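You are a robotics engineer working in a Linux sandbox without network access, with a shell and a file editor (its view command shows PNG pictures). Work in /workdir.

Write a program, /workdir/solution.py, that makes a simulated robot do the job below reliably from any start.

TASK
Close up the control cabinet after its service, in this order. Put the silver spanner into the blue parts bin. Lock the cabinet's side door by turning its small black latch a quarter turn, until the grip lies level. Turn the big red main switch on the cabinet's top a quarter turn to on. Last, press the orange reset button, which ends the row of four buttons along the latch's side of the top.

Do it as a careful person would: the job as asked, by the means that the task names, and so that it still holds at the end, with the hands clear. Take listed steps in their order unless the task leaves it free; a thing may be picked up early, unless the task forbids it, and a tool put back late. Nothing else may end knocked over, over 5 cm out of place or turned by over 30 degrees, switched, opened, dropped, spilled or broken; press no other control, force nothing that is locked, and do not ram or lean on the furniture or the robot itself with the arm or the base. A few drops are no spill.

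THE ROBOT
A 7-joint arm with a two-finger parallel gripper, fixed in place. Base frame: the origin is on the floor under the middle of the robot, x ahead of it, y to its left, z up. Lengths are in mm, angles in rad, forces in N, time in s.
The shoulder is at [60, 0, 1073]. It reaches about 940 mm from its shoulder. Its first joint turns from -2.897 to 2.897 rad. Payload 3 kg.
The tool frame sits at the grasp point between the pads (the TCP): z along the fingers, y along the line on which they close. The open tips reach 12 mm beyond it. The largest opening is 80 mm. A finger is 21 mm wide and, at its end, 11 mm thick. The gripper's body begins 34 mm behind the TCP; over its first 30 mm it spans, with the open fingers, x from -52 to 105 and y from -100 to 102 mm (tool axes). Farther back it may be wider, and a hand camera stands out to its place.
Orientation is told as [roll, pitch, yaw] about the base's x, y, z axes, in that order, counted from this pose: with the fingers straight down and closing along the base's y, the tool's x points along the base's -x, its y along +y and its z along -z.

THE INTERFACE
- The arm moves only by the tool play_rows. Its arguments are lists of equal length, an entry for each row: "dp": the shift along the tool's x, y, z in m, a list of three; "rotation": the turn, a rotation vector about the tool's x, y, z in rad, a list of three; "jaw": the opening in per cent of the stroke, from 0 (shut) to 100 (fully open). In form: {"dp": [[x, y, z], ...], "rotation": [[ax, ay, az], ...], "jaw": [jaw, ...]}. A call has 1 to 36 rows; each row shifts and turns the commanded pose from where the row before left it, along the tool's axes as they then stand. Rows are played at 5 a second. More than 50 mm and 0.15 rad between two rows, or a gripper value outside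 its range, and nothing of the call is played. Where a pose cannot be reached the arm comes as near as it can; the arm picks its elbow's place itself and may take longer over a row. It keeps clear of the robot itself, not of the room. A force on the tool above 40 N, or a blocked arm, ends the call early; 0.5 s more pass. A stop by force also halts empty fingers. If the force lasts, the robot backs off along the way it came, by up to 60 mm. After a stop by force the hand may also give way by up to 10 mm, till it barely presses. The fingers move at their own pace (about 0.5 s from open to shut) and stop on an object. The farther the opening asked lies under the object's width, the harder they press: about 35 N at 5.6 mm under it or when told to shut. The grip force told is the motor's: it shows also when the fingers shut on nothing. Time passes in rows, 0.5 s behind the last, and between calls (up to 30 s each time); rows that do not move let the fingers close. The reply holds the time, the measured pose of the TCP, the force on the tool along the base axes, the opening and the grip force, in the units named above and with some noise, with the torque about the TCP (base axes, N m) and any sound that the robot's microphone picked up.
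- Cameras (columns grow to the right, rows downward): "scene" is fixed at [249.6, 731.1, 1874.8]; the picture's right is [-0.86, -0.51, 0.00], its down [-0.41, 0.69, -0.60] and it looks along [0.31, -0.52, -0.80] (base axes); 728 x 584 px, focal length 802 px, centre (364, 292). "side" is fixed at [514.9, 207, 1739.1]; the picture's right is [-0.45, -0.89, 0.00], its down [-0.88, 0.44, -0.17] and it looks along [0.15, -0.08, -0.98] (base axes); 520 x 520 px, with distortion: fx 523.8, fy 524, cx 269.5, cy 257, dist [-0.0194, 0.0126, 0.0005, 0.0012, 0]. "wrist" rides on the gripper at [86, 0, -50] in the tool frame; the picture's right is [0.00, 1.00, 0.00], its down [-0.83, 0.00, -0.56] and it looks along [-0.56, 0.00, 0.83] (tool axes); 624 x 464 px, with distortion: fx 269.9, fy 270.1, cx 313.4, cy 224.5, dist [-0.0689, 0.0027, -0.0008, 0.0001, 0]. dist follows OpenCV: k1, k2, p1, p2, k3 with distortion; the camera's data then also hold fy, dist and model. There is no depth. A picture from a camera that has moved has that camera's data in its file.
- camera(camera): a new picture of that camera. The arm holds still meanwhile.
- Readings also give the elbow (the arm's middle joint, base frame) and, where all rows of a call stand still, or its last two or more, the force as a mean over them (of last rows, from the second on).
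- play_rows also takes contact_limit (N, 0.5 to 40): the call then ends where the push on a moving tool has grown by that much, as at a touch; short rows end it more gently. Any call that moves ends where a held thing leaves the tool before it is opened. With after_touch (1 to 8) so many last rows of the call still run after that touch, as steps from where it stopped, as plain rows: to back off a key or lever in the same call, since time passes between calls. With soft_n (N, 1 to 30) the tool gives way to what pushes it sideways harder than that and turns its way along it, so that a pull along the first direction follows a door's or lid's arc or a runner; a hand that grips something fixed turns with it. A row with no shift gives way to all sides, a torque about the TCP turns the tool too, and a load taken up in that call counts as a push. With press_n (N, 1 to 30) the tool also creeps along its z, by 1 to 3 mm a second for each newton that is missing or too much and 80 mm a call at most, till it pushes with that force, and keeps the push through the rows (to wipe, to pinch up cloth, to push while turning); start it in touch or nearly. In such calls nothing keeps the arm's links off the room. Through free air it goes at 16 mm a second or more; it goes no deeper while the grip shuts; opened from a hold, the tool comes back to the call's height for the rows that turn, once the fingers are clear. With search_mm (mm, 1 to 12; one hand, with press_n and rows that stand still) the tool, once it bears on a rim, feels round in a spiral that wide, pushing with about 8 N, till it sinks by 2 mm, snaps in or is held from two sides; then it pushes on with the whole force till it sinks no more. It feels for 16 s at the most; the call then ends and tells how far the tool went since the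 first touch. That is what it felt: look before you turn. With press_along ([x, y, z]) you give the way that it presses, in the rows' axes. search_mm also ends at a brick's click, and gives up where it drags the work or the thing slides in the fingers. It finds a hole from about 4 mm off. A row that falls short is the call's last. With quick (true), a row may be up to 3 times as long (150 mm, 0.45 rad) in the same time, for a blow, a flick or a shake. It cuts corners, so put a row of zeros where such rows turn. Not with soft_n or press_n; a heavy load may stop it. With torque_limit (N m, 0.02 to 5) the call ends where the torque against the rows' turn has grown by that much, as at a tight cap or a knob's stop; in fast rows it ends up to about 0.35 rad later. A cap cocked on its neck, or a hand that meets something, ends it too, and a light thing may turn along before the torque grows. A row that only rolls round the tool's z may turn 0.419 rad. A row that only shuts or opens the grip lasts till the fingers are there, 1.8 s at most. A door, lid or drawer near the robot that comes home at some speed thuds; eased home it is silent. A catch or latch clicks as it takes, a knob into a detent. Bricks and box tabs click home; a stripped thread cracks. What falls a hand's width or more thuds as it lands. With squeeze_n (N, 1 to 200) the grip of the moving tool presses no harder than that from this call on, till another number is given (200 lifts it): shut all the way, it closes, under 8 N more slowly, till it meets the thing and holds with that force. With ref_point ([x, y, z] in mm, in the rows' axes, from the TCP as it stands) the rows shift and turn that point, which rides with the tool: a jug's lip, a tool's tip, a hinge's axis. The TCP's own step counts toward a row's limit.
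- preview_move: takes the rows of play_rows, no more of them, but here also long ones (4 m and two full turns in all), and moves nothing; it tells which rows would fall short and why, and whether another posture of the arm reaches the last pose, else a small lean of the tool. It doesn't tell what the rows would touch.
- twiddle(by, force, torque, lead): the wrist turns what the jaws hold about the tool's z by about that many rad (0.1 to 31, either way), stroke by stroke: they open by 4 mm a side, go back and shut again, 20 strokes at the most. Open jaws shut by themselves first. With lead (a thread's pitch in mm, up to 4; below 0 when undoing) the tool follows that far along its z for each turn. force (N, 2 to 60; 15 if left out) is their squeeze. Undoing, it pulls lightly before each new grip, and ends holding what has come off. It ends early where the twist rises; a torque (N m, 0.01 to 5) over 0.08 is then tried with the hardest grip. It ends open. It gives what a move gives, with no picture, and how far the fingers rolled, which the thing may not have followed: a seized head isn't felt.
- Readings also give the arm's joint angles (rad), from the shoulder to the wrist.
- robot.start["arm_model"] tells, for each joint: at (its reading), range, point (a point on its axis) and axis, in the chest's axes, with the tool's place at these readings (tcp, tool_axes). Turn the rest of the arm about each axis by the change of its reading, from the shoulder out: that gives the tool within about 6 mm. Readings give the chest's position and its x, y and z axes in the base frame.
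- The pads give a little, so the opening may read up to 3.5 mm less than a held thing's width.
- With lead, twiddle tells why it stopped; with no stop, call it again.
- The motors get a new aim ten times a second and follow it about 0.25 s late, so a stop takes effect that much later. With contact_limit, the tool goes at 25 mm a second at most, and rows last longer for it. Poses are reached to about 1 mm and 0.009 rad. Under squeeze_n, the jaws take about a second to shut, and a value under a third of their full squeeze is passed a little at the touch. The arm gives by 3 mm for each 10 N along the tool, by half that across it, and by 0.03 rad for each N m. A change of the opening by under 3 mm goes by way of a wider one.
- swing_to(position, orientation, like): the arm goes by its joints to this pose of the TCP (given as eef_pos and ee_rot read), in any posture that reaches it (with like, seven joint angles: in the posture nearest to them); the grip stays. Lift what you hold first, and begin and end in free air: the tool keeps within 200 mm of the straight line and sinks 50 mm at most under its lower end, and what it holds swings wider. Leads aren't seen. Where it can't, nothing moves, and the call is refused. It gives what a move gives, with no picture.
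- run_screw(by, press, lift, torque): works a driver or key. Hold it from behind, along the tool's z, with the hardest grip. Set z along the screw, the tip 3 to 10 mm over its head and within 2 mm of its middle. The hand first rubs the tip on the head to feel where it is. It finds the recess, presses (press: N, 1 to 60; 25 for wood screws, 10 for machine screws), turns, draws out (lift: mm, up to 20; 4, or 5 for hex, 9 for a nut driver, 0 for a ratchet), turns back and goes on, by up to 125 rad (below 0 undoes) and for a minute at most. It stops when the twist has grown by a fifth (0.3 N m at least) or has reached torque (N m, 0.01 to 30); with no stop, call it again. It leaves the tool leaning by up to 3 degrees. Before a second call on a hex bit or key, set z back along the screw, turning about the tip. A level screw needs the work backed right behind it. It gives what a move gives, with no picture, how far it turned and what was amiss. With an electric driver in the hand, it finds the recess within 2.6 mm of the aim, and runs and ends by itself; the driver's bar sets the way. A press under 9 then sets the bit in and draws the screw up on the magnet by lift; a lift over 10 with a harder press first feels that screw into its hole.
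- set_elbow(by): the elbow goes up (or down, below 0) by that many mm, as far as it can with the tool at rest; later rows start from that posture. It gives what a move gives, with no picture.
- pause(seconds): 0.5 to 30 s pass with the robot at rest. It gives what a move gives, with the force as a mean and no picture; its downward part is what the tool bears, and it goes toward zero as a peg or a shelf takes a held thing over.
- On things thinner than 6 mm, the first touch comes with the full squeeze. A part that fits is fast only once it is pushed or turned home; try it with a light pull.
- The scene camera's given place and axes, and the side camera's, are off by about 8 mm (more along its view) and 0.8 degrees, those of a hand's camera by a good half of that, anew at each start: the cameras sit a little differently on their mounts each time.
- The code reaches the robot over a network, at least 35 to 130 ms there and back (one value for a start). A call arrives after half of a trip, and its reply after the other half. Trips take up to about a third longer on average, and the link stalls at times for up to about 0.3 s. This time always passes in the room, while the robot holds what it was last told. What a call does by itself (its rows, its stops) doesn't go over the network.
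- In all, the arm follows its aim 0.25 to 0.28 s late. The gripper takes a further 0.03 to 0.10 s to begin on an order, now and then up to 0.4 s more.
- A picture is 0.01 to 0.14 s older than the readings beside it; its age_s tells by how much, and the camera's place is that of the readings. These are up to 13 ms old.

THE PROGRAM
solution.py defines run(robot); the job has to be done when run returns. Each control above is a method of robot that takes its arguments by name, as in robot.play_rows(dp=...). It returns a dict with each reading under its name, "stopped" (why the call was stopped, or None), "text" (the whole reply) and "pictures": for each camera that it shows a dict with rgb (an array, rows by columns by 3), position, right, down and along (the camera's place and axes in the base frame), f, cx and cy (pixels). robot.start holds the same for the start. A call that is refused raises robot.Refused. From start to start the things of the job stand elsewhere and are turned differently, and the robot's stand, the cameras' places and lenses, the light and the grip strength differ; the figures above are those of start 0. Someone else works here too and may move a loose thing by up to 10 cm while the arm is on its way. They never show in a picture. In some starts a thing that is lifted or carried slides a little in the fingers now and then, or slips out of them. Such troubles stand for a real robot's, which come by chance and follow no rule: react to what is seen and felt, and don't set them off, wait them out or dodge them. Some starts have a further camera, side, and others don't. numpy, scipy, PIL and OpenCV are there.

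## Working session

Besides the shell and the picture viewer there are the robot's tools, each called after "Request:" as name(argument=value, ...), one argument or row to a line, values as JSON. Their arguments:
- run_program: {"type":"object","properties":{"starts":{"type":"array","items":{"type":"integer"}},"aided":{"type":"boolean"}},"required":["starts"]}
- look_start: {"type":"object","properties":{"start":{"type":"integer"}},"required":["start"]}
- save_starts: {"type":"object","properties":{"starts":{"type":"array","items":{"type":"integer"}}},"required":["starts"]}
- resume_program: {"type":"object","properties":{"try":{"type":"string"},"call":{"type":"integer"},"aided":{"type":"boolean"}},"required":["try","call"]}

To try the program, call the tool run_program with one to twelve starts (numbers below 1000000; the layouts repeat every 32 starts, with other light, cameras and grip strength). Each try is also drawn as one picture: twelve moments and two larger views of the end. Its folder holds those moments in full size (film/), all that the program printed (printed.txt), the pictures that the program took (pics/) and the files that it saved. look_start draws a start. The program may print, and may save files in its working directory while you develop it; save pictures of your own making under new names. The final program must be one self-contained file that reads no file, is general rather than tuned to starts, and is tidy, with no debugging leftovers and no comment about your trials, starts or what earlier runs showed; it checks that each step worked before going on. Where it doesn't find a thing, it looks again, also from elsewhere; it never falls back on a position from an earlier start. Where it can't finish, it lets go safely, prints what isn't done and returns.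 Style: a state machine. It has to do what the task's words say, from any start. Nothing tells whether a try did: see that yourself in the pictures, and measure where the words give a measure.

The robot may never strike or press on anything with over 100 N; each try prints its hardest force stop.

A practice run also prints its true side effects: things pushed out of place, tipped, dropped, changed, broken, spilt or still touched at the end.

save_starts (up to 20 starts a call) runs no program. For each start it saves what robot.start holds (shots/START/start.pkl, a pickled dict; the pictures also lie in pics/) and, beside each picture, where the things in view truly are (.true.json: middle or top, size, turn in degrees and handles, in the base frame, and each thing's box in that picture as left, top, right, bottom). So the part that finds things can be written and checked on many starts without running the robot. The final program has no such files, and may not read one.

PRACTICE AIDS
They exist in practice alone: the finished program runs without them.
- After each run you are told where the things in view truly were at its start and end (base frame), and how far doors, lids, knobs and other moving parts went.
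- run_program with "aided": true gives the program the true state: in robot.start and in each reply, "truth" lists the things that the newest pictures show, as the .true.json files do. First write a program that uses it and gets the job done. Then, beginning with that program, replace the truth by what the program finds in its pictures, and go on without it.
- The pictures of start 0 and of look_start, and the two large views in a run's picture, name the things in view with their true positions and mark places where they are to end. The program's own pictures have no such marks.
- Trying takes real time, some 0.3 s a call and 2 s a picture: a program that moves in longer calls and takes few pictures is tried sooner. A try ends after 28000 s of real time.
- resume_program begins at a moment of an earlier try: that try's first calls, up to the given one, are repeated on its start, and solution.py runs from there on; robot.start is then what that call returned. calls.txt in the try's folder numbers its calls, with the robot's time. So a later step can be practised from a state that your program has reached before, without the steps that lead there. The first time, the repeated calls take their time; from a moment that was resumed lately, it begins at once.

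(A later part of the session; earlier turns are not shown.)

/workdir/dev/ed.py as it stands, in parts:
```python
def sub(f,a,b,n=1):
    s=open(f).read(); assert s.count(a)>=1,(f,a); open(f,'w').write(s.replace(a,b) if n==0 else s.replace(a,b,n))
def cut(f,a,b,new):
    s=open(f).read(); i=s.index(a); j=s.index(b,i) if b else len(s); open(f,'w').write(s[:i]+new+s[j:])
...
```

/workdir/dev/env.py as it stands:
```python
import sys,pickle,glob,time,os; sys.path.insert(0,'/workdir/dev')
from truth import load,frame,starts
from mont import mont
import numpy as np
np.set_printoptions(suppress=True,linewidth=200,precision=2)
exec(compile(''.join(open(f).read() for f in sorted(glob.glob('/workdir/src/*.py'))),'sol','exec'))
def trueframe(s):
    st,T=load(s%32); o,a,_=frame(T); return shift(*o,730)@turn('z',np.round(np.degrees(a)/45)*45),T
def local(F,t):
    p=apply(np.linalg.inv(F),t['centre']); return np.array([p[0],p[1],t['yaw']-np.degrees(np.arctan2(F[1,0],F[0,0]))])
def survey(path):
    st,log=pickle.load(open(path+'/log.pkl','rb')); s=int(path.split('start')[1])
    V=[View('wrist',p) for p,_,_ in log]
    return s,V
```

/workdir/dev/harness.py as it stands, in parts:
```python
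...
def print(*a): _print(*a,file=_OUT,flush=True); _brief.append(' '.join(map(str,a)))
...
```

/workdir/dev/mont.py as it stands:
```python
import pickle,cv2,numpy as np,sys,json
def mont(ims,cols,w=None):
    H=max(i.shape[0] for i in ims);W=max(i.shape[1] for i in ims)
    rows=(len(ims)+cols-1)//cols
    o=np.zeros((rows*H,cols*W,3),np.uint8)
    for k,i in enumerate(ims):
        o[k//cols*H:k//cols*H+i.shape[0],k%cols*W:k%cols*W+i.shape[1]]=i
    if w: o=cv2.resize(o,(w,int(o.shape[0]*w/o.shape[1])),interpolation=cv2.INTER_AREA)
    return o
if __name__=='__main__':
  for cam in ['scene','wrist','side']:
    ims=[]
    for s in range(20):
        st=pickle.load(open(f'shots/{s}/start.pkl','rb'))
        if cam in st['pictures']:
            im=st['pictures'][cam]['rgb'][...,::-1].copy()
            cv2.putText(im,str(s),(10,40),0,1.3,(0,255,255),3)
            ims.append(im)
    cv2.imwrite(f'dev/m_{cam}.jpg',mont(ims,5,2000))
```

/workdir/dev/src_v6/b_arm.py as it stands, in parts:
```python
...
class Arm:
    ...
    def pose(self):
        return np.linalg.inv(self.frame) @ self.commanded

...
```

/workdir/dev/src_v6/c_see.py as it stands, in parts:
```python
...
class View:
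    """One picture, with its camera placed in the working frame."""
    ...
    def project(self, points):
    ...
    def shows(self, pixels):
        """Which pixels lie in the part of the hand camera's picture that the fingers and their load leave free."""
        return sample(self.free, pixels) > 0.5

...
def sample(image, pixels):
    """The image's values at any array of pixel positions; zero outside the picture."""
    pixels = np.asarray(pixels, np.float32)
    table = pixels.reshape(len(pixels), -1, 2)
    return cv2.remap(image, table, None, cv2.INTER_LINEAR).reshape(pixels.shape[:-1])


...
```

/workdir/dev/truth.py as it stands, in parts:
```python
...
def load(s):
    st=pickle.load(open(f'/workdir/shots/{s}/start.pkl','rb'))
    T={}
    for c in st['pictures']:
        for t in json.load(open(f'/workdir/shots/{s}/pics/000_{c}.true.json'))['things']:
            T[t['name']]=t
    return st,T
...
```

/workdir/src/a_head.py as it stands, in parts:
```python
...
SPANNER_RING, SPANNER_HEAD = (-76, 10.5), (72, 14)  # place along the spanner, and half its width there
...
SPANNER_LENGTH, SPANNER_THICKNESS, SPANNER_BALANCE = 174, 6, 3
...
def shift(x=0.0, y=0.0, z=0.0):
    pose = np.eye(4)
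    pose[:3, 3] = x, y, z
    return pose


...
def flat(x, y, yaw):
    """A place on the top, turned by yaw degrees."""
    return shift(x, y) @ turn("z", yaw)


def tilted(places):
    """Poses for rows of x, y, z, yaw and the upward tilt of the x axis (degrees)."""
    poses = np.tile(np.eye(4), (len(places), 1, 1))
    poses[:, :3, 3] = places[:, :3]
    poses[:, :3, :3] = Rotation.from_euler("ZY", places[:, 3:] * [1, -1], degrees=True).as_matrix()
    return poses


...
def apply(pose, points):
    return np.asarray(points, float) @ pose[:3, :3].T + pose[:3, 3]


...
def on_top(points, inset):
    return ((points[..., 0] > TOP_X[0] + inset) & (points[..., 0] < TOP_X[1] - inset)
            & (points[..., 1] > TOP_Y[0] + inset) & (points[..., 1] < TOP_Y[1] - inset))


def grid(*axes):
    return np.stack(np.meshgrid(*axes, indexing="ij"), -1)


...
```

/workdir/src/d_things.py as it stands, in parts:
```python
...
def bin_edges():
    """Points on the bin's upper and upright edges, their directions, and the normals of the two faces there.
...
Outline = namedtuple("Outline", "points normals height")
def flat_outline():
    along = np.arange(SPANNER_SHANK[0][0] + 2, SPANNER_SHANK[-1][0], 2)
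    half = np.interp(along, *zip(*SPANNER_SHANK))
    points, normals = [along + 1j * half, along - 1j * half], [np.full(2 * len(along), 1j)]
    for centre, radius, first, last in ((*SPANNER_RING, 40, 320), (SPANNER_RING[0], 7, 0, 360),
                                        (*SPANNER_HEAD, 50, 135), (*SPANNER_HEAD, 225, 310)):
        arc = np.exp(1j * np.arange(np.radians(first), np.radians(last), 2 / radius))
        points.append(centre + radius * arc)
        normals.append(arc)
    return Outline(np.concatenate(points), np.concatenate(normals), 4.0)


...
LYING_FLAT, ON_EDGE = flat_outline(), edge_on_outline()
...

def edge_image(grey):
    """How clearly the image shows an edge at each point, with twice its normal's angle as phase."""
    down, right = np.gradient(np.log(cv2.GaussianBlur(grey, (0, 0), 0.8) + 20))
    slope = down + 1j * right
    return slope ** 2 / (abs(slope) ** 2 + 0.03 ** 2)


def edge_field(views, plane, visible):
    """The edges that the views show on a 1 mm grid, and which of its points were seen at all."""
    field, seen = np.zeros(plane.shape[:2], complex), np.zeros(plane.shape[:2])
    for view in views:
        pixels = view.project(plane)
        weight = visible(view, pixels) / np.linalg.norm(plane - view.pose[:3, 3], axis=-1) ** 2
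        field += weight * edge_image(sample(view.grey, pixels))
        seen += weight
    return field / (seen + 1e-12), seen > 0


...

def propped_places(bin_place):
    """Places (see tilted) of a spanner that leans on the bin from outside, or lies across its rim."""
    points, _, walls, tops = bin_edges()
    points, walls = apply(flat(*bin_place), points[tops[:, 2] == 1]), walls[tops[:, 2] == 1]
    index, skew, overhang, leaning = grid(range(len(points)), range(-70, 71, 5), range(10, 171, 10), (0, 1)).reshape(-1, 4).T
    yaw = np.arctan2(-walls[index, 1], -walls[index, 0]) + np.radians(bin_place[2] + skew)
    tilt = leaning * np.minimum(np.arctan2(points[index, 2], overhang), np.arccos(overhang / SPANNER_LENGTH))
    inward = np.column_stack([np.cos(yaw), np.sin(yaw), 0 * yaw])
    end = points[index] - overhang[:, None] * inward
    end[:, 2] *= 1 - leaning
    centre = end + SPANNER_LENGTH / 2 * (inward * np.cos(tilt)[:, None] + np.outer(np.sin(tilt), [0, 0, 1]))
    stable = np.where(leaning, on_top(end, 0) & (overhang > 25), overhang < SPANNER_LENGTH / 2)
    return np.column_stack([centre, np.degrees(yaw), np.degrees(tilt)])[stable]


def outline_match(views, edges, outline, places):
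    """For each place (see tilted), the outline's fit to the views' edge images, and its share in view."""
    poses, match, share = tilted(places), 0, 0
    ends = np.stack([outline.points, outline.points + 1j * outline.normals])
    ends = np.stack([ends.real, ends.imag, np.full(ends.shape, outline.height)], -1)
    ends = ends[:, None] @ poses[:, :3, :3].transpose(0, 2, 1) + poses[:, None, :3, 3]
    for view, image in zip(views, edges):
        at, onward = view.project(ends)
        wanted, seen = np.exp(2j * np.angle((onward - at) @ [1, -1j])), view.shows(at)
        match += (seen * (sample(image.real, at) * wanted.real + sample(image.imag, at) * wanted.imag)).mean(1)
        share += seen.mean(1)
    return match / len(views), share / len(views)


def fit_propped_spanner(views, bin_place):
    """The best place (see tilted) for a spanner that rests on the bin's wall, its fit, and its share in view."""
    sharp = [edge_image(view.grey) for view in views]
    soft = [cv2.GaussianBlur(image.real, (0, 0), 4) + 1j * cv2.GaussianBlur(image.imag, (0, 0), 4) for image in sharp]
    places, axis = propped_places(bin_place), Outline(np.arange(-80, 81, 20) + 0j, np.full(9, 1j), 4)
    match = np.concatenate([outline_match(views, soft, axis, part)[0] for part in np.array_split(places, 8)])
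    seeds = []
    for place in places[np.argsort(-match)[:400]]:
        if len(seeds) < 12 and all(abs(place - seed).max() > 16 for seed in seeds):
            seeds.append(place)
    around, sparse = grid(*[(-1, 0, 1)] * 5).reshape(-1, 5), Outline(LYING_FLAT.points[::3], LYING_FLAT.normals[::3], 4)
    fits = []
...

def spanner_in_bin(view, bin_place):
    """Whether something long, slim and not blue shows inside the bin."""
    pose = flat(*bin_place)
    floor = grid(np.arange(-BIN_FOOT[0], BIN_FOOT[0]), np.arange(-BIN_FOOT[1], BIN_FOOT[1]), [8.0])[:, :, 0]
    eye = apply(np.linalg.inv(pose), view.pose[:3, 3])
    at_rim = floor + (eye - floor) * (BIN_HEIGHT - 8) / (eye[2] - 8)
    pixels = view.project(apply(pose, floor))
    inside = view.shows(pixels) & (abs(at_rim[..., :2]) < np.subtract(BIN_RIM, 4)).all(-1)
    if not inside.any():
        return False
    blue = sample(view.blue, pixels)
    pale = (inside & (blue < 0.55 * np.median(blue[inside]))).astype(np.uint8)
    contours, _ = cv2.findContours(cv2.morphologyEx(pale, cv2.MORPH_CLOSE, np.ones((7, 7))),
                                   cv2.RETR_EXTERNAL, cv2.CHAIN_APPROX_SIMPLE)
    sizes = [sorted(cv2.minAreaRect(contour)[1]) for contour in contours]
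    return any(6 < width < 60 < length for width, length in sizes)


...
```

View /workdir/dev/v.jpg

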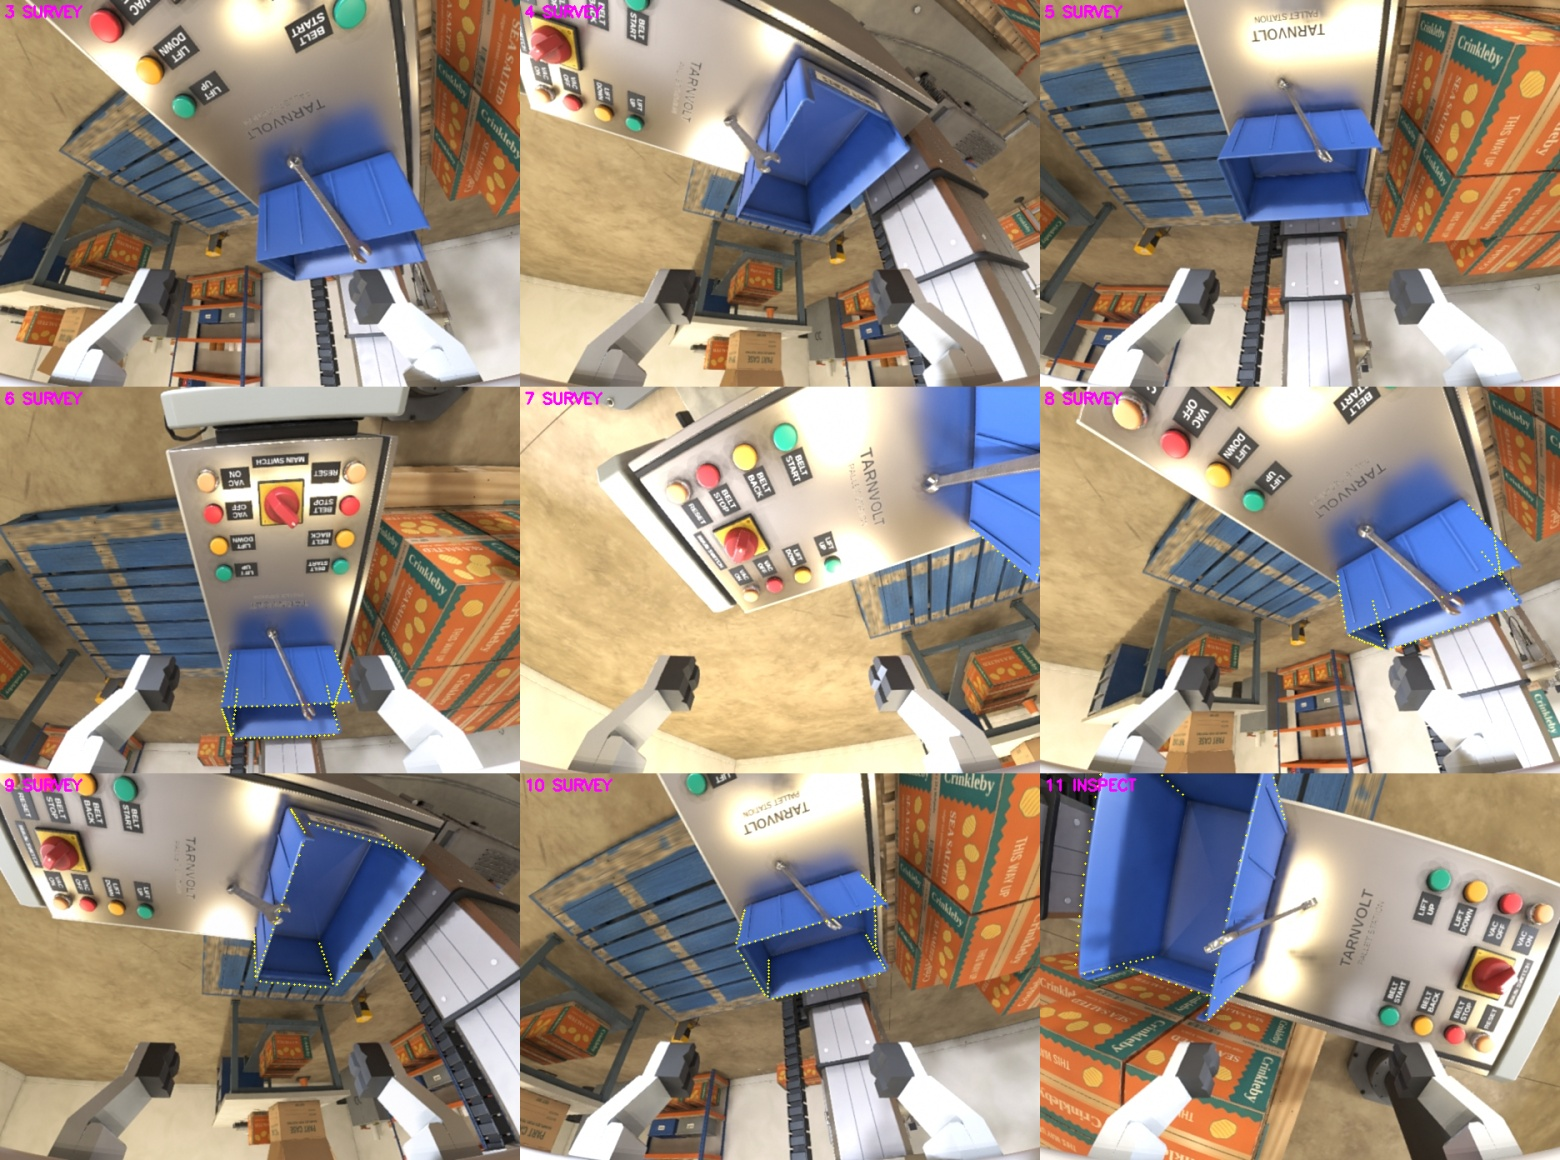

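```bash
cd /workdir; cp -r src dev/src_v7; cat > dev/p1.py <<'EOF'
import sys; sys.path.insert(0,'dev')
from ed import *
sub(A,'''    """Poses for rows of x, y, z, yaw and the upward tilt of the x axis (degrees)."""''','''    """Poses for rows of x, y, z, yaw, the upward tilt of the x axis and the roll about it (degrees)."""''')
sub(A,'''Rotation.from_euler("ZY", places[:, 3:] * [1, -1], degrees=True)''','''Rotation.from_euler("ZYX", places[:, 3:] * [1, -1, 1], degrees=True)''')
sub(D,'''    points, normals = [along + 1j * half, along - 1j * half], [np.full(2 * len(along), 1j)]
    for centre, radius, first, last in ((*SPANNER_RING, 40, 320), (SPANNER_RING[0], 7, 0, 360),
                                        (*SPANNER_HEAD, 50, 135), (*SPANNER_HEAD, 225, 310)):
        arc = np.exp(1j * np.arange(np.radians(first), np.radians(last), 2 / radius))
''','''    points, normals = [along + 1j * half, along - 1j * half], [np.repeat([1j, -1j], len(along))]
    for centre, radius, first, last in ((*SPANNER_RING, 40, 320), (SPANNER_RING[0], -7, 0, 360),
                                        (*SPANNER_HEAD, 50, 135), (*SPANNER_HEAD, 225, 310)):
        arc = np.exp(1j * np.arange(np.radians(first), np.radians(last), 2 / abs(radius)))
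''')
EOF
python dev/p1.py; cat dev/ed.py; grep -n "opening\|open " runs/037_start24[0-3]/trace.txt 2>/dev/null | head -3; ls runs/037_start240; for r in 038_start11 038_start15 038_start16 038_start18 038_start2 038_start21; do tail -1 runs/$r/printed.txt | cut -c1-400; done
```

```text
def sub(f,a,b,n=1):
    s=open(f).read(); assert s.count(a)>=1,(f,a); open(f,'w').write(s.replace(a,b) if n==0 else s.replace(a,b,n))
def cut(f,a,b,new):
    s=open(f).read(); i=s.index(a); j=s.index(b,i) if b else len(s); open(f,'w').write(s[:i]+new+s[j:])
A,B,C,D,P,J=['/workdir/src/'+x+'.py' for x in('a_head','b_arm','c_see','d_things','e_plan','f_job')]
calls.txt
film
film.png
pics
printed.txt
solution.py
.. GRASP STOW [ner177] <[126.  64.   4.] tilt 1> CHECK_BIN SURVEY CHOOSE DRAG [ner69] SURVEY CHOOSE GRASP STOW [ner362] [ner483] THUD <[  65.  404. -564.] tilt 1> CHECK_BIN SURVEY INSPECT CHOOSE SURVEY CHOOSE SURVEY INSPECT CHECK_BIN SURVEY CHOOSE SURVEY INSPECT CHOOSE Stopped: the hand cannot get at the spanner or the bin. Not done: put the spanner into the bin; lock the door; turn the main switc
.. GRASP STOW [ner190] <[177. -43.   5.] tilt 1> CHECK_BIN SURVEY CHOOSE DRAG [ner21] SURVEY CHOOSE GRASP STOW [ner159] <[111.  -2.   5.] tilt 179> CHECK_BIN SURVEY CHOOSE SURVEY CHOOSE SLIDE_BIN [bin30] SURVEY CHOOSE SLIDE_BIN [bin20] SURVEY CHOOSE DRAG [ner63] SURVEY CHOOSE GRASP STOW [ner153] THUD [ner115] <[248. -96.  12.] tilt 174> CHECK_BIN SURVEY CHOOSE GRASP STOW [ner120] CHECK_BIN RETURN_
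.. GRASP STOW [ner122] THUD <[ -41. -166.   45.] tilt 152> CHECK_BIN SURVEY CHOOSE PLUCK STOW [ner127] CHECK_BIN RETURN_BIN REACH_LATCH The cabinet is closed up.
.. GRASP STOW [ner180] <[-137. -129.    5.] tilt 179> CHECK_BIN SURVEY CHOOSE GRASP STOW [ner161] THUD <[-122.  -81.   13.] tilt 90> CHECK_BIN SURVEY INSPECT CHECK_BIN SURVEY INSPECT CHECK_BIN SURVEY INSPECT CHOOSE DRAG [ner37] SURVEY INSPECT CHOOSE GRASP STOW [ner210] <[-166.   57.    3.] tilt 0> CHECK_BIN SURVEY CHOOSE DRAG [ner66] SURVEY CHOOSE DRAG SURVEY CHOOSE DRAG SURVEY CHOOSE GRASP STOW [
.. GRASP STOW <[-121.  -30.    4.] tilt 179> CHECK_BIN SURVEY CHOOSE SLIDE_BIN [bin64] SURVEY CHOOSE DRAG [ner63] SURVEY CHOOSE GRASP STOW THUD <[-193.  -71.    4.] tilt 179> CHECK_BIN SURVEY CHOOSE GRASP STOW [ner155] THUD <[-114.  -38.    4.] tilt 179> CHECK_BIN SURVEY CHOOSE DRAG [ner21] SURVEY CHOOSE DRAG [ner65] SURVEY CHOOSE GRASP STOW [ner110] CHECK_BIN RETURN_BIN [ner64] [bin64] CHECK_BIN 
.. GRASP STOW [ner171] THUD <[ -14. -184.    4.] tilt 179> CHECK_BIN SURVEY CHOOSE DRAG [ner49] SURVEY CHOOSE GRASP STOW [ner124] THUD <[  -4. -178.   42.] tilt 154> CHECK_BIN SURVEY CHOOSE PLUCK STOW THUD CHECK_BIN RETURN_BIN REACH_LATCH The cabinet is closed up.
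```

```bash
cd /workdir; export OMP_NUM_THREADS=1; cat > dev/p2.py <<'EOF'
import sys; sys.path.insert(0,'dev')
from ed import *
cut(D,'def propped_places','def spanner_in_bin','''def propped_places(bin_place):
    """Places (see tilted) of a spanner that leans on the bin from outside, or lies across its rim."""
    points, _, walls, tops = bin_edges()
    points, walls = apply(flat(*bin_place), points[tops[:, 2] == 1]), walls[tops[:, 2] == 1]
    choices = grid(range(len(points)), range(-70, 71, 5), range(10, 171, 10), (0, 1))
    index, skew, overhang, leaning = choices.reshape(-1, 4).T
    yaw = np.arctan2(-walls[index, 1], -walls[index, 0]) + np.radians(bin_place[2] + skew)
    tilt = leaning * np.minimum(np.arctan2(points[index, 2], overhang), np.arccos(overhang / SPANNER_LENGTH))
    inward = np.column_stack([np.cos(yaw), np.sin(yaw), 0 * yaw])
    end = points[index] - overhang[:, None] * inward
    end[:, 2] *= 1 - leaning
    centre = end + SPANNER_LENGTH / 2 * (inward * np.cos(tilt)[:, None] + np.outer(np.sin(tilt), [0, 0, 1]))
    stable = np.where(leaning, on_top(end, 0) & (overhang > 25), overhang < SPANNER_LENGTH / 2)
    return np.column_stack([centre, np.degrees(yaw), np.degrees(tilt), 0 * yaw])[stable]


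def outline_match(views, edges, outline, places):
    """For each place (see tilted), how the outline fits the views' edge images, and its share in view.

    Each point is taken on that face of the spanner where the camera sees it against the background."""
    poses, match, share = tilted(places), 0, 0
    points, tangents = (np.column_stack([z.real, z.imag, 0 * z.real]) @ poses[:, :3, :3].transpose(0, 2, 1)
                        for z in (outline.points, 1j * outline.normals))
    points, faces = points + poses[:, None, :3, 3], poses[:, None, :3, 2]
    for view, image in zip(views, edges):
        sight = view.pose[:3, 3] - points
        side = np.sign((sight * faces).sum(2) * (sight * np.cross(faces, tangents)).sum(2))
        at, onward = view.project(points + HALF * side[..., None] * faces + np.multiply.outer([0, 1], tangents))
        wanted, seen = np.exp(2j * np.angle((onward - at) @ [1, -1j])), view.shows(at)
        match += (seen * (sample(image.real, at) * wanted.real + sample(image.imag, at) * wanted.imag)).mean(1)
        share += seen.mean(1)
    return match / len(views), share / len(views)

HALF = 2.2

def fit_propped_spanner(views, bin_place, ALL=False):
    """The best place (see tilted) for a spanner that rests on the bin's wall, its fit, and its share in view."""
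    sharp = [edge_image(view.grey) for view in views]
    soft = [cv2.GaussianBlur(image.real, (0, 0), 4) + 1j * cv2.GaussianBlur(image.imag, (0, 0), 4) for image in sharp]
    places, axis = propped_places(bin_place), Outline(np.arange(-80, 81, 20) + 0j, np.full(9, 1j), 0)
    match = np.concatenate([outline_match(views, soft, axis, part)[0] for part in np.array_split(places, 8)])
    seeds = []
    for place in places[np.argsort(-match)[:400]]:
        if len(seeds) < 12 and all(abs(place - seed).max() > 16 for seed in seeds):
            seeds.append(place)
    around = grid(*[(-1, 0, 1)] * 6).reshape(-1, 6)
    around = around[abs(around).sum(1) < 3] * [1, 1, 1, 1, 1, 6]
    sparse = Outline(LYING_FLAT.points[::3], LYING_FLAT.normals[::3], 0)
    fits = []
    for seed, flipped, roll in itertools.product(seeds, (False, True), (0, 90)):
        place = (seed * [1, 1, 1, 1, -1, 1] + [0, 0, 0, 180, 0, 0] if flipped else seed) + [0, 0, 0, 0, 0, roll]
        for step in (5, 5, 4, 4, 3, 3, 2, 2, 2, 1, 1, 1):
            match, share = outline_match(views, sharp, sparse, place + step * around)
            place = place + step * around[match.argmax()]
        fits.append((match.max(), share[match.argmax()], place))
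    if ALL: return sorted(fits, key=lambda fit: -fit[0])
    match, share, place = max(fits, key=lambda fit: fit[0])
    return place, match / max(share, 0.3), share


def find_propped_spanner(views, bin_place, rival):
    """The pose of a spanner that rests on the bin's wall, or None unless it fits well, and better than the rival."""
    place, fit, _ = fit_propped_spanner(views, bin_place)
    return tilted(place[None])[0] @ shift(z=-3) if place[2] > 20 and fit > max(0.45, rival - 0.1) else None


''')
EOF
python dev/p2.py
cat > dev/t17.py <<'EOF'
from env import *
# collect survey groups from logs -> dev/groups.pkl
out=[]
for r in sys.argv[1:]:
    try: L=pickle.load(open(f'/workdir/runs/{r}/log.pkl','rb'))
    except Exception as e: print(r,e); continue
    k=0
    while k<len(L):
        if L[k]['state']!='SURVEY': k+=1; continue
        pre=1 if L[k-1]['state']=='CHECK_BIN' else 3 if L[k-1]['state']=='CALIBRATE' else 0
        j=k+(3 if pre==3 else 5); G=L[k-pre:j]; k0=k; k=j
        T={}
        for e in G: T.update(e['truth'])
        if 'parts bin' not in T: continue
        F=G[-1]['frame']; sp=T.get('spanner')
        c=apply(np.linalg.inv(F),sp['centre']) if sp else np.array([0,0,-700.])
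        out.append(dict(run=r,k=k0,pics=[e['pic'] for e in G],F=F,mount=G[-1]['mount'],bin=local(F,T['parts bin']),c=c,yaw=sp and local(F,sp)[2],tilt=sp and sp['tilt']))
        print(r,k0,len(G),c.round(),sp and sp['tilt'])
pickle.dump(out,open('/workdir/dev/groups.pkl','wb'))
EOF
python dev/t17.py 039_start239 038_start11 038_start15 038_start16 038_start18 038_start2 038_start21
cat > dev/t18.py <<'EOF'
from env import *
ims=[]; Gs=pickle.load(open('/workdir/dev/groups.pkl','rb'))
mode=sys.argv[1]
if len(sys.argv)>2: exec(sys.argv[2])
for g in Gs:
    c=g['c']; up=c[2]>15
    if (mode=='up' and not up) or (mode=='down' and up): continue
    V=[View(p) for p in g['pics']]
    for v in V: v.place(g['F'],g['mount'])
    t=time.time(); fits=fit_propped_spanner(V,g['bin'],True); dt=time.time()-t
    good=[f for f in fits if np.linalg.norm(f[2][:3]-c)<12]; bad=[f for f in fits if np.linalg.norm(f[2][:3]-c)>30 and f[2][2]>20]
    d=lambda f:f'{f[0]:.2f}/{f[1]:.2f}={f[0]/f[1]:.2f} {(f[2][:3]-c*(np.linalg.norm(f[2][:3]-c)<12)).round()} {f[2][3:].round()}'
    print(g['run'],g['k'],c.round(),g['tilt'],'GOOD',len(good),d(good[0]) if good else None,'BAD',d(bad[0]) if bad else None,f'{dt:.0f}s',flush=True)
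    if up:
        p=fits[0][2]; o=LYING_FLAT.points[::2]; o=np.column_stack([o.real,o.imag,0*o.real])
        for v in (V[-3],V[-2],V[-1]):
            im=v.rgb.copy()
            for q in v.project(apply(tilted(p[None])[0],o)): cv2.circle(im,tuple(q.astype(int).tolist()),0,(255,0,0),-1)
            ims.append(im[:330])
if ims: cv2.imwrite('/workdir/dev/v.jpg',mont(ims[:12],3,1560)[...,::-1])
EOF
python dev/t18.py up
```

```text
039_start239 3 6 [ -6. 284.  77.] 93
039_start239 6 5 [ -6. 284.  77.] 93
039_start239 16 6 [ -6. 284.  77.] 93
039_start239 21 5 [ -6. 284.  77.] 93
039_start239 26 5 [ -6. 284.  77.] 93
038_start11 3 6 [ 36. 193.   4.] 1
038_start11 10 6 [ 86. 254.   4.] 1
038_start11 17 5 [ 41. 202.   4.] 1
038_start11 26 6 [ 431.  260. -564.] 1
038_start11 35 5 [ 431.  260. -564.] 1
038_start11 40 5 [ 431.  260. -564.] 1
038_start11 50 6 [ 431.  260. -564.] 1
038_start11 55 5 [ 431.  260. -564.] 1
038_start15 3 6 [ 48. 186.   5.] 1
038_start15 10 6 [-44. 211.   5.] 1
038_start15 17 5 [-34. 192.   5.] 1
038_start15 26 6 [ -2. 276.   5.] 179
038_start15 31 5 [ -2. 276.   5.] 179
038_start15 39 5 [ -2. 276.   5.] 179
038_start15 47 5 [ -2. 276.   5.] 179
038_start15 54 5 [ 11. 214.   5.] 179
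038_start15 63 6 [-56. 141.  12.] 174
038_start16 3 6 [-45. 186.   5.] 1
038_start16 10 6 [-20. 271.  45.] 152
038_start18 3 6 [  3. 159.   5.] 1
038_start18 10 6 [ 39. 181.   5.] 179
038_start18 19 6 [ 11. 223.  13.] 90
038_start18 26 6 [ 11. 223.  13.] 90
038_start18 34 6 [ 11. 223.  13.] 90
038_start18 42 5 [ 11. 185.  13.] 90
038_start18 53 6 [-124.  279.    3.] 0
038_start18 60 5 [-86. 224.   4.] 0
038_start18 67 5 [-86. 222.   4.] 0
038_start18 74 5 [-86. 221.   4.] 0
038_start2 3 6 [-33. 203.   4.] 1
038_start2 10 6 [  2. 267.   4.] 179
038_start2 18 5 [  2. 267.   4.] 179
038_start2 25 5 [-26. 211.   4.] 179
038_start2 34 6 [-27. 210.   4.] 179
038_start2 43 6 [-47. 294.   4.] 179
038_start2 50 5 [-41. 274.   4.] 179
038_start2 57 5 [-33. 210.   4.] 179
038_start21 3 6 [-10. 173.   4.] 1
038_start21 10 6 [-27. 255.   4.] 179
038_start21 17 5 [-15. 207.   4.] 179
038_start21 26 6 [-20. 265.  42.] 154
039_start239 3 [ -6. 284.  77.] 93 GOOD 0 None BAD 0.38/0.73=0.51 [-122.  247.   38.] [-285.   41.  -60.] 9s
039_start239 6 [ -6. 284.  77.] 93 GOOD 0 None BAD 0.47/0.89=0.52 [120. 223.  22.] [-249.   22.   42.] 7s
039_start239 16 [ -6. 284.  77.] 93 GOOD 5 0.44/0.88=0.50 [-2.  1.  5.] [-218.   62.   66.] BAD 0.40/0.77=0.53 [-118.  375.   61.] [ 69.  54. 120.] 10s
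039_start239 21 [ -6. 284.  77.] 93 GOOD 4 0.36/0.79=0.46 [ 1.  1. -2.] [-229.   60.   90.] BAD 0.42/0.81=0.52 [-121.  251.   46.] [-284.   41.  -60.] 8s
039_start239 26 [ -6. 284.  77.] 93 GOOD 0 None BAD 0.47/0.90=0.52 [116. 231.  27.] [-245.   26.   42.] 6s
038_start16 10 [-20. 271.  45.] 152 GOOD 4 0.55/0.88=0.62 [-0.  0. -0.] [111.  26.   0.] BAD 0.41/0.66=0.61 [-126.  442.   25.] [ 80.  29. -66.] 9s
038_start21 26 [-20. 265.  42.] 154 GOOD 9 0.60/0.89=0.68 [-1.  1. -1.] [98. 25. 24.] BAD 0.46/0.89=0.52 [-17. 239.  26.] [277. -20. -36.] 9s
```

```bash
cd /workdir; export OMP_NUM_THREADS=1; cat > dev/t19.py <<'EOF'
from env import *
Gs=pickle.load(open('/workdir/dev/groups.pkl','rb')); ims=[]
for g in Gs:
    if (g['run'],g['k']) not in [('039_start239',16),('039_start239',21),('038_start16',10),('038_start21',26)]: continue
    V=[View(p) for p in g['pics']]
    for v in V: v.place(g['F'],g['mount'])
    for v in (V+V)[:6]:
        q=v.project(g['c']).astype(int); im=np.pad(v.rgb,((200,200),(200,200),(0,0)))
        q=np.clip(q,-100,[720,560]); im=im[q[1]+110:q[1]+290,q[0]+110:q[0]+290]
        ims.append(cv2.resize(im,(260,260),interpolation=cv2.INTER_CUBIC))
cv2.imwrite('/workdir/dev/v.jpg',mont(ims,6,None)[...,::-1])
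EOF
python dev/t19.py
```

```text
(no output)
```

View /workdir/dev/v.jpg

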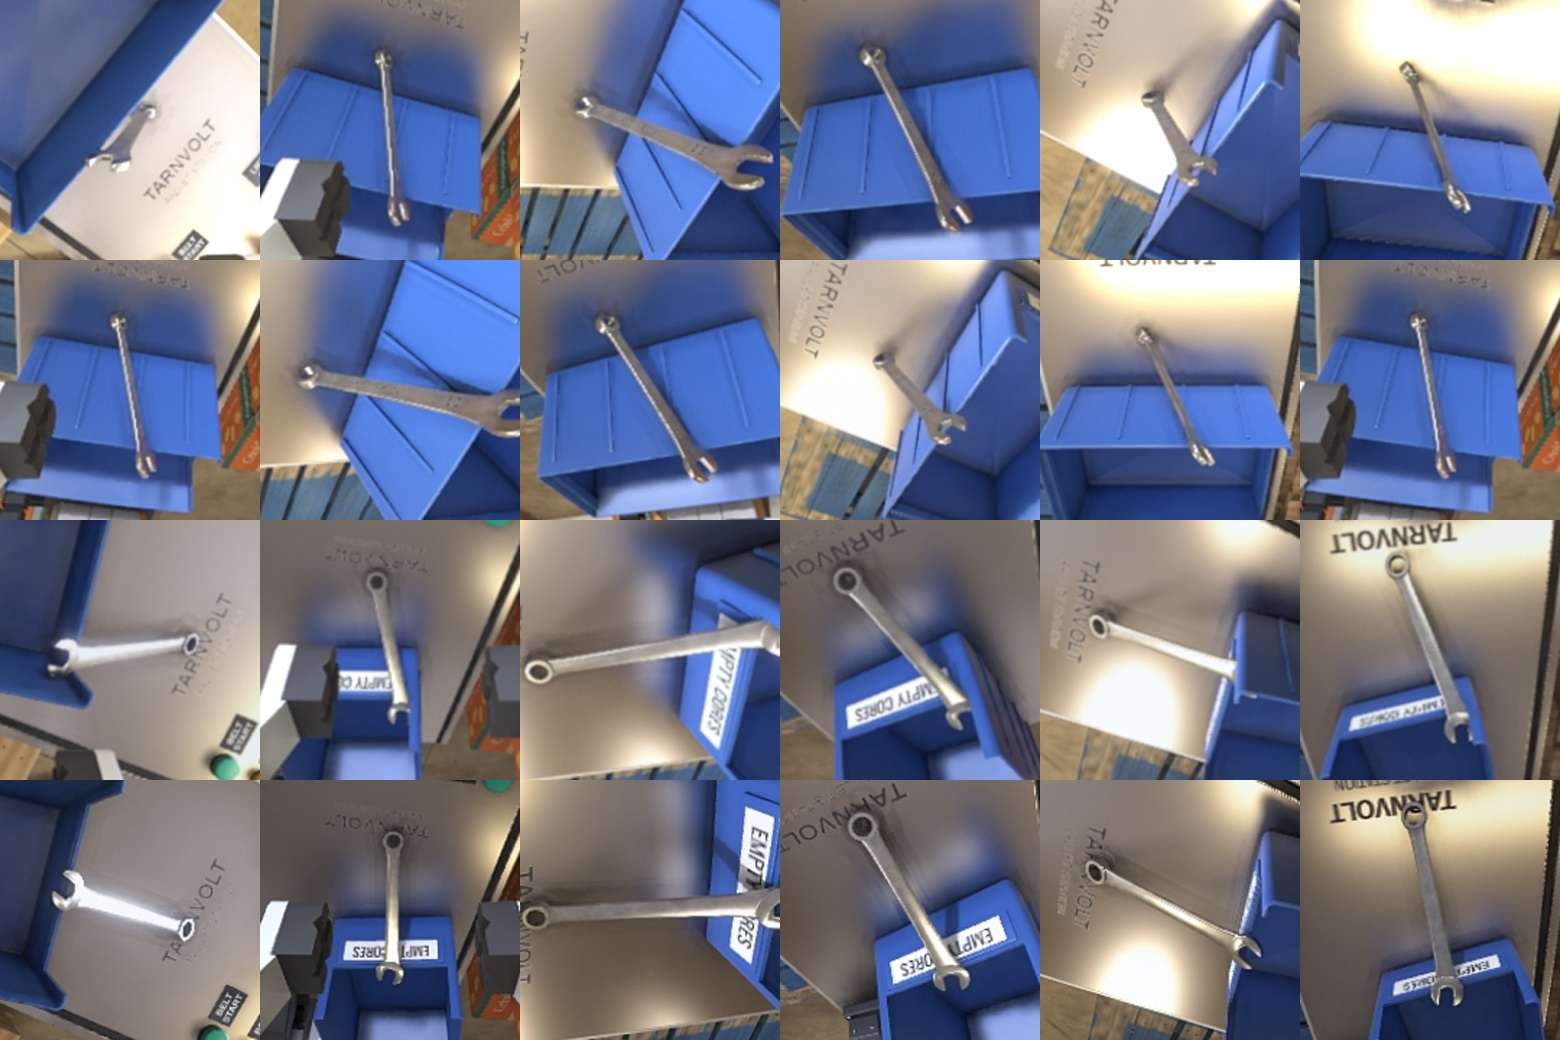

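```bash
cd /workdir; export OMP_NUM_THREADS=1; cat > dev/p3.py <<'EOF'
import sys; sys.path.insert(0,'dev')
from ed import *
cut(D,'def outline_match','def find_propped_spanner','''class Cues:
    """What one picture shows of a spanner in front of the bin, blurred by so many pixels."""

    def __init__(self, view, blur):
        blue = np.clip(view.blue, 0.1, 0.4)
        filled = cv2.morphologyEx(blue, cv2.MORPH_CLOSE, cv2.getStructuringElement(cv2.MORPH_ELLIPSE, (31, 31)))
        edges = edge_image(view.grey, view.blue * BLUEW)
        self.view = view
        self.real, self.imag, self.pale = (cv2.GaussianBlur(image, (0, 0), blur) for image in (
            edges.real, edges.imag, (filled - 2 * blue + 0.1) / 0.3))

    def match(self, outline, poses):
        """For each pose, how well the outline lies on edges with no blue between them, and its share in view."""
        view, faces = self.view, poses[:, None, :3, 2]
        points, tangents = (np.column_stack([z.real, z.imag, 0 * z.real]) @ poses[:, :3, :3].transpose(0, 2, 1)
                            for z in (outline.points, 1j * outline.normals))
        points += poses[:, None, :3, 3]
        sight = view.pose[:3, 3] - points
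        side = np.sign((sight * faces).sum(2) * (sight * np.cross(faces, tangents)).sum(2))
        at, onward = view.project(points + HALF * side[..., None] * faces + np.multiply.outer([0, 1], tangents))
        wanted, seen = np.exp(2j * np.angle((onward - at) @ [1, -1j])), view.shows(at)
        edges = seen * (sample(self.real, at) * wanted.real + sample(self.imag, at) * wanted.imag)
        axis = view.project(poses[:, None, :3, 3] + np.arange(-60, 61, 12)[:, None] * poses[:, None, :3, 0])
        pale = view.shows(axis) * sample(self.pale, axis)
        return np.array([edges.mean(1) + PALEW * pale.mean(1), seen.mean(1), pale.mean(1)])

HALF, BLUEW, PALEW = 2.2, 1.0, 0.5

def fit_propped_spanner(views, bin_place, ALL=False):
    """The best place (see tilted) for a spanner that rests on the bin's wall, its fit, and its share in view."""
    def rate(cues, outline, places):
        return np.mean([cue.match(outline, tilted(places)) for cue in cues], 0)

    soft, sharp = ([Cues(view, blur) for view in views] for blur in (4, 0.5))
    places, axis = propped_places(bin_place), Outline(np.arange(-80, 81, 20) + 0j, np.full(9, 1j), 0)
    match = np.concatenate([rate(soft, axis, part)[0] for part in np.array_split(places, 8)])
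    seeds = []
    for place in places[np.argsort(-match)[:400]]:
        if len(seeds) < 12 and all(abs(place - seed).max() > 16 for seed in seeds):
            seeds.append(place)
    around = grid(*[(-1, 0, 1)] * 6).reshape(-1, 6)
    around = around[abs(around).sum(1) < 3] * [1, 1, 1, 1, 1, 6]
    sparse = Outline(LYING_FLAT.points[::3], LYING_FLAT.normals[::3], 0)
    fits = []
    for seed, flipped, roll in itertools.product(seeds, (False, True), (0, 90)):
        place = (seed * [1, 1, 1, 1, -1, 1] + [0, 0, 0, 180, 0, 0] if flipped else seed) + [0, 0, 0, 0, 0, roll]
        for step in (5, 5, 4, 4, 3, 3, 2, 2, 2, 1, 1, 1):
            match, share, pale = rate(sharp, sparse, place + step * around)
            place = place + step * around[match.argmax()]
        fits.append((match.max(), share[match.argmax()], place, pale[match.argmax()], seeds.index(seed) if False else 0))
    if ALL: return sorted(fits, key=lambda fit: -fit[0])
    match, share, place = max(fits, key=lambda fit: fit[0])[:3]
    return place, match / max(share, 0.3), share


''')
cut(D,'def edge_image','def edge_field','''def edge_image(grey, *others):
    """How clearly the images show an edge at each point, with twice its normal's angle as phase."""
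    down, right = np.gradient([np.log(cv2.GaussianBlur(grey, (0, 0), 0.8) + 20), *others], axis=(1, 2))
    slope = down + 1j * right
    return (slope ** 2).sum(0) / ((abs(slope) ** 2).sum(0) + 0.03 ** 2)


''')
sub('dev/t18.py',"={f[0]/f[1]:.2f} ","={f[0]/f[1]:.2f} p{f[3]:.2f} ")
EOF
python dev/p3.py; (python dev/t18.py up > /tmp/a.txt &  python dev/t18.py down "Gs=Gs[::2]" > /tmp/b.txt; wait); cat /tmp/a.txt /tmp/b.txt
```

```text
039_start239 3 [ -6. 284.  77.] 93 GOOD 20 0.60/0.62=0.97 p0.42 [ 1.  0. -0.] [-227.   60.   78.] BAD 0.42/0.69=0.60 p0.33 [  3. 271.  50.] [-235.   58.   66.] 9s
039_start239 6 [ -6. 284.  77.] 93 GOOD 19 0.72/0.75=0.96 p0.50 [-0. -0.  1.] [-227.   60.   78.] BAD 0.50/0.90=0.55 p0.01 [121. 221.  20.] [-247.   24.   42.] 9s
039_start239 16 [ -6. 284.  77.] 93 GOOD 21 0.75/0.89=0.84 p0.43 [ 2.  0. -3.] [-225.   61. -102.] BAD 0.39/0.75=0.52 p-0.09 [-122.  386.   62.] [ 79.  47. 108.] 11s
039_start239 21 [ -6. 284.  77.] 93 GOOD 20 0.77/0.79=0.98 p0.56 [ 0.  0. -0.] [-226.   60.   78.] BAD 0.43/0.93=0.46 p0.01 [122. 243.  21.] [-250.   21.   42.] 8s
039_start239 26 [ -6. 284.  77.] 93 GOOD 24 0.73/0.77=0.95 p0.50 [-0.  1.  1.] [-227.   60.   78.] BAD 0.51/0.83=0.62 p0.35 [  3. 266.  51.] [-56. -56. -72.] 9s
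038_start16 10 [-20. 271.  45.] 152 GOOD 12 0.68/0.88=0.78 p0.21 [-0.  0. -1.] [111.  26.   6.] BAD 0.47/0.81=0.58 p0.13 [-32. 299.  59.] [114.  30.  36.] 11s
038_start21 26 [-20. 265.  42.] 154 GOOD 15 0.70/0.89=0.79 p0.16 [-1.  1. -1.] [98. 25. 24.] BAD 0.49/0.84=0.59 p0.18 [-26. 294.  50.] [100.  23.  42.] 10s
038_start11 10 [ 86. 254.   4.] 1 GOOD 2 0.59/0.92=0.64 p0.09 [-1. -6. -6.] [-29.  -9. -48.] BAD 0.33/0.59=0.56 p0.00 [-120.  359.   41.] [ 81.  27. 108.] 10s
038_start11 26 [ 431.  260. -564.] 1 GOOD 0 None BAD 0.34/0.59=0.58 p0.00 [-119.  356.   44.] [ 79.  32. 108.] 15s
038_start11 40 [ 431.  260. -564.] 1 GOOD 0 None BAD 0.39/0.75=0.52 p0.00 [-123.  380.   46.] [ 76.  37. 108.] 15s
038_start11 55 [ 431.  260. -564.] 1 GOOD 0 None BAD 0.43/0.60=0.71 p-0.00 [-118.  262.   51.] [-287.   43.  120.] 15s
038_start15 10 [-44. 211.   5.] 1 GOOD 0 None BAD 0.37/0.93=0.40 p-0.00 [112. 232.  30.] [-238.   28.   36.] 17s
038_start15 26 [ -2. 276.   5.] 179 GOOD 3 0.55/0.83=0.67 p0.19 [ 7. -5. -3.] [-356.   -1.  120.] BAD 0.31/0.91=0.34 p-0.06 [125. 234.  38.] [-254.   32.   60.] 15s
038_start15 39 [ -2. 276.   5.] 179 GOOD 4 0.66/0.80=0.82 p0.26 [-1. -3. -7.] [-179.   -1.   54.] BAD 0.44/0.73=0.61 p-0.00 [-120.  273.   42.] [260. -30.  78.] 8s
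038_start15 54 [ 11. 214.   5.] 179 GOOD 0 None BAD 0.41/0.76=0.54 p-0.06 [-66. 397.  46.] [90. 25. 90.] 9s
038_start16 3 [-45. 186.   5.] 1 GOOD 0 None BAD 0.41/0.74=0.55 p0.00 [117. 261.  23.] [113.  21.  42.] 16s
038_start18 3 [  3. 159.   5.] 1 GOOD 0 None BAD 0.43/0.69=0.62 p-0.01 [-128.  302.   22.] [ 80.  31. 102.] 10s
038_start18 19 [ 11. 223.  13.] 90 GOOD 7 0.57/0.92=0.62 p0.09 [-5.  6. -3.] [110.   6.  66.] BAD 0.42/0.91=0.46 p0.00 [120. 177.  24.] [116.  27.  42.] 17s
038_start18 34 [ 11. 223.  13.] 90 GOOD 4 0.62/0.95=0.65 p0.09 [-5.  1. -4.] [293.   1. 102.] BAD 0.49/0.95=0.52 p0.01 [-18. 271.  20.] [133.  26.  60.] 14s
038_start18 53 [-124.  279.    3.] 0 GOOD 0 None BAD 0.42/0.92=0.45 p-0.00 [120. 175.  24.] [116.  27.  42.] 10s
038_start18 67 [-86. 222.   4.] 0 GOOD 0 None BAD 0.47/0.90=0.53 p0.00 [120. 177.  24.] [116.  27.  42.] 8s
038_start2 3 [-33. 203.   4.] 1 GOOD 0 None BAD 0.40/0.73=0.55 p0.00 [123. 211.  20.] [282. -13. 132.] 10s
038_start2 18 [  2. 267.   4.] 179 GOOD 0 None BAD 0.39/0.88=0.45 p-0.00 [100. 271.  45.] [144.  41.  24.] 8s
038_start2 34 [-27. 210.   4.] 179 GOOD 0 None BAD 0.34/0.65=0.53 p-0.00 [-137.  278.   21.] [ 93.  18. -72.] 10s
038_start2 50 [-41. 274.   4.] 179 GOOD 0 None BAD 0.41/0.88=0.47 p0.00 [101. 273.  43.] [144.  41.  24.] 9s
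038_start21 3 [-10. 173.   4.] 1 GOOD 0 None BAD 0.43/0.73=0.59 p0.00 [-122.  250.   43.] [ 77.  37. -66.] 19s
038_start21 17 [-15. 207.   4.] 179 GOOD 0 None BAD 0.45/0.80=0.57 p-0.00 [-122.  245.   42.] [ 81.  30. 114.] 16s
```

```bash
cd /workdir; export OMP_NUM_THREADS=1; grep -n "squeeze" runs/038_start18/trace.txt | cut -c1-170 | head -20; grep -n "PLUCK" -A14 runs/038_start16/trace.txt | cut -c1-220; cat dev/t_plan.py | head -30; grep -h "open -\?[0-3]\.[0-9] " runs/038_start18/trace.txt | cut -c1-120 | head -5
```

```text
42:      play_ 2 {'squeeze_n': 20} [ -1.2 157.5  14.4] F [-0.2, -1.1, -0.7] T 0.01 open 13.1 G 19.0 q [ 1.1  1.  -0.   1.5 -0.2  0.6 -1.9] t 55.0  
43:      play_ 2 {'squeeze_n': 20} [ -1.4 157.6  14.4] F [-0.2, -0.1, -0.3] T 0.06 open 13.1 G 18.6 q [ 1.1  1.  -0.   1.5 -0.2  0.6 -1.9] t 56.0  
92:      play_ 2 {'squeeze_n': 20} [ 62.2 166.7  14.1] F [-0.5, 1.2, 2.7] T 0.05 open 13.8 G 18.2 q [ 0.9  1.1  0.1  1.1  0.1  0.9 -1.6] t 126.6  
93:      play_ 2 {'squeeze_n': 20} [ 62.2 166.7  14.1] F [-0.4, 0.0, 2.3] T 0.05 open 13.8 G 18.1 q [ 0.9  1.1  0.1  1.1  0.1  0.9 -1.6] t 127.6  
254:      play_ 2 {'squeeze_n': 20} [ 15.1 162.1  12.5] F [0.8, 0.0, -0.6] T 0.09 open 4.1 G 19.1 q [ 1.   1.   0.   1.3 -0.   0.8 -0.9] t 488.9  
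255:      play_ 2 {'squeeze_n': 20} [ 15.1 162.1  12.5] F [0.2, 0.9, -0.1] T 0.06 open 4.1 G 19.5 q [ 1.   1.   0.   1.3 -0.   0.8 -0.9] t 489.9  
413:      play_ 2 {'squeeze_n': 20} [-85.7 219.9  14.2] F [-0.5, -0.1, 2.5] T 0.05 open 13.0 G 18.5 q [ 1.3  1.  -0.   1.3 -0.2  0.8 -1.5] t 746.3 ['stops so far: 2, the 
414:      play_ 2 {'squeeze_n': 20} [-85.7 219.9  14.2] F [-0.3, 0.0, 2.6] T 0.03 open 13.0 G 18.2 q [ 1.3  1.  -0.   1.3 -0.2  0.8 -1.5] t 747.2 ['stops so far: 2, the h
75:PLUCK
76-      swing 0  [-16.7 262.3 214.8] F [-0.4, 0.1, 0.6] T 0.03 open 40.5 q [ 0.5  0.8  0.2  1.3  0.2  1.  -1.4] t 113.3  
77-      play_ 2  [-16.5 262.2 215.1] F [0.6, -0.3, -0.2] T 0.05 open 30.9 q [ 0.5  0.8  0.2  1.3  0.2  1.  -1.4] t 115.0  
78-      pic 15 ('spanner', array([-20., 271.,  45., 111., 152.])) ('parts bin', array([ -8., 443.,  63.,  10.,   0.]))
79-      bin_moved False
80-      play_ 5 {'contact_limit': 5} [-16.8 260.4  94.3] F [-0.5, 0.2, -0.1] T 0.01 open 30.0 q [ 0.5  0.9  0.2  1.3  0.2  0.8 -1.4] t 120.6  
81-      play_ 2 {'contact_limit': 5} [-15.9 263.1  98. ] F [0.4, 0.0, -0.7] T 0.02 open 30.0 q [ 0.5  0.9  0.2  1.3  0.2  0.8 -1.4] t 121.6  
82-      pic 16 ('spanner', array([-20., 271.,  45., 111., 152.])) ('parts bin', array([ -8., 443.,  63.,  10.,   0.]))
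83-      bin_moved False
84-      play_ 3 {'contact_limit': 5} [-15.5 265.3  45.7] F [0.7, -0.1, -0.8] T 0.07 open 30.0 q [ 0.5  1.1  0.2  1.2  0.2  0.8 -1.4] t 124.7  
85-      play_ 2 {'contact_limit': 5} [-17.9 261.9  44.3] F [0.0, -0.5, 0.2] T 0.05 open 30.0 q [ 0.5  1.   0.2  1.3  0.2  0.8 -1.5] t 125.7  
86-      play_ 2 {'contact_limit': 3} [-17.4 261.8  38. ] F [-0.2, -0.9, -0.7] T 0.01 open 30.0 q [ 0.5  1.1  0.2  1.3  0.2  0.8 -1.5] t 126.7  
87-      play_ 2 {'squeeze_n': 20} [-17.  261.6  37.9] F [-1.1, 0.5, 1.5] T 0.06 open 12.7 G 13.6 q [ 0.5  1.1  0.2  1.3  0.2  0.8 -1.5] t 128.7  
88-      play_ 2 {'squeeze_n': 20} [-17.  261.5  37.9] F [0.0, 0.8, -0.6] T 0.02 open 12.7 G 13.9 q [ 0.5  1.1  0.2  1.3  0.2  0.8 -1.5] t 129.7  
89-STOW
from env import *
class Rb: pass
def setup(s):
    st,_=load(s); F,T=trueframe(s); r=Rb(); r.start=st; arm=Arm(r); arm.frame=F
    return arm,local(F,T['spanner']),local(F,T['parts bin'])
def yl(p):
    yaw=np.degrees(heading(p)); z=(turn('z',-yaw)@p)[:3,2]; return '%s y%.0f l%.0f r%.0f'%(p[:3,3].round(),yaw,np.degrees(np.arctan2(z[0],-z[2])),np.degrees(np.arcsin(z[1])))
if __name__=='__main__':
  for s in map(int,sys.argv[1:]):
    arm,sp,b=setup(s); sp0,b0=sp,b; t=time.time(); out=[]
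    for k in range(3):
        P=plan_for(arm,b,sp,[],[STEADY,MAKESHIFT])
        if P is None: out.append('NONE'); break
        out.append('%s %s %s'%(P.action.name,yl(P.pose),'' if P.shift is None else P.shift[:2]))
        if P.action==State.GRASP:
            held=np.linalg.inv(P.pose)@flat(*sp); r=Planner(arm,b,10).release(held,P.pose)[0]
            c=(r@held); out.append('REL %s h%.0f low%.0f q7 %.1f>%.1f'%(yl(r),c[2,3],apply(c,SPANNER_POINTS)[:,2].min(),arm.posture(P.pose)[6],arm.posture(r)[6])); break
        if P.action==State.DRAG: sp=sp+P.shift
        else: b=b+P.shift
    print(s,sp0.round(),b0.round(),' | '.join(out),round(time.time()-t,1),flush=True)
      play_ 2  [ 18.9 190.6 215. ] F [0.4, 0.1, 0.0] T 0.04 open 0.1 G 21.1 q [ 1.   0.8  0.   1.2 -0.   1.1  0.2] t 368
      play_ 5 {'contact_limit': 5} [ 19.  190.2 100.5] F [0.2, -0.5, 0.2] T 0.03 open 0.1 G 21.3 q [ 1.   0.9  0.   1.2 
      play_ 3 {'contact_limit': 5} [ 17.9 190.9  47.5] F [0.1, 0.1, -0.2] T 0.02 open 0.1 G 20.7 q [ 1.   1.   0.   1.2 
      play_ 29 {'contact_limit': 3} [ 19.3 190.9  32.4] F [-0.8, -0.4, 0.5] T 0.04 open 0.1 G 21.1 q [ 1.   1.1  0.   1.
      play_ 9 {'press_n': 6} [ 19.2 153.2  32.4] F [-0.4, 3.1, 5.6] T 0.04 open 0.1 G 21.7 q [ 1.   1.   0.   1.4 -0.   
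```

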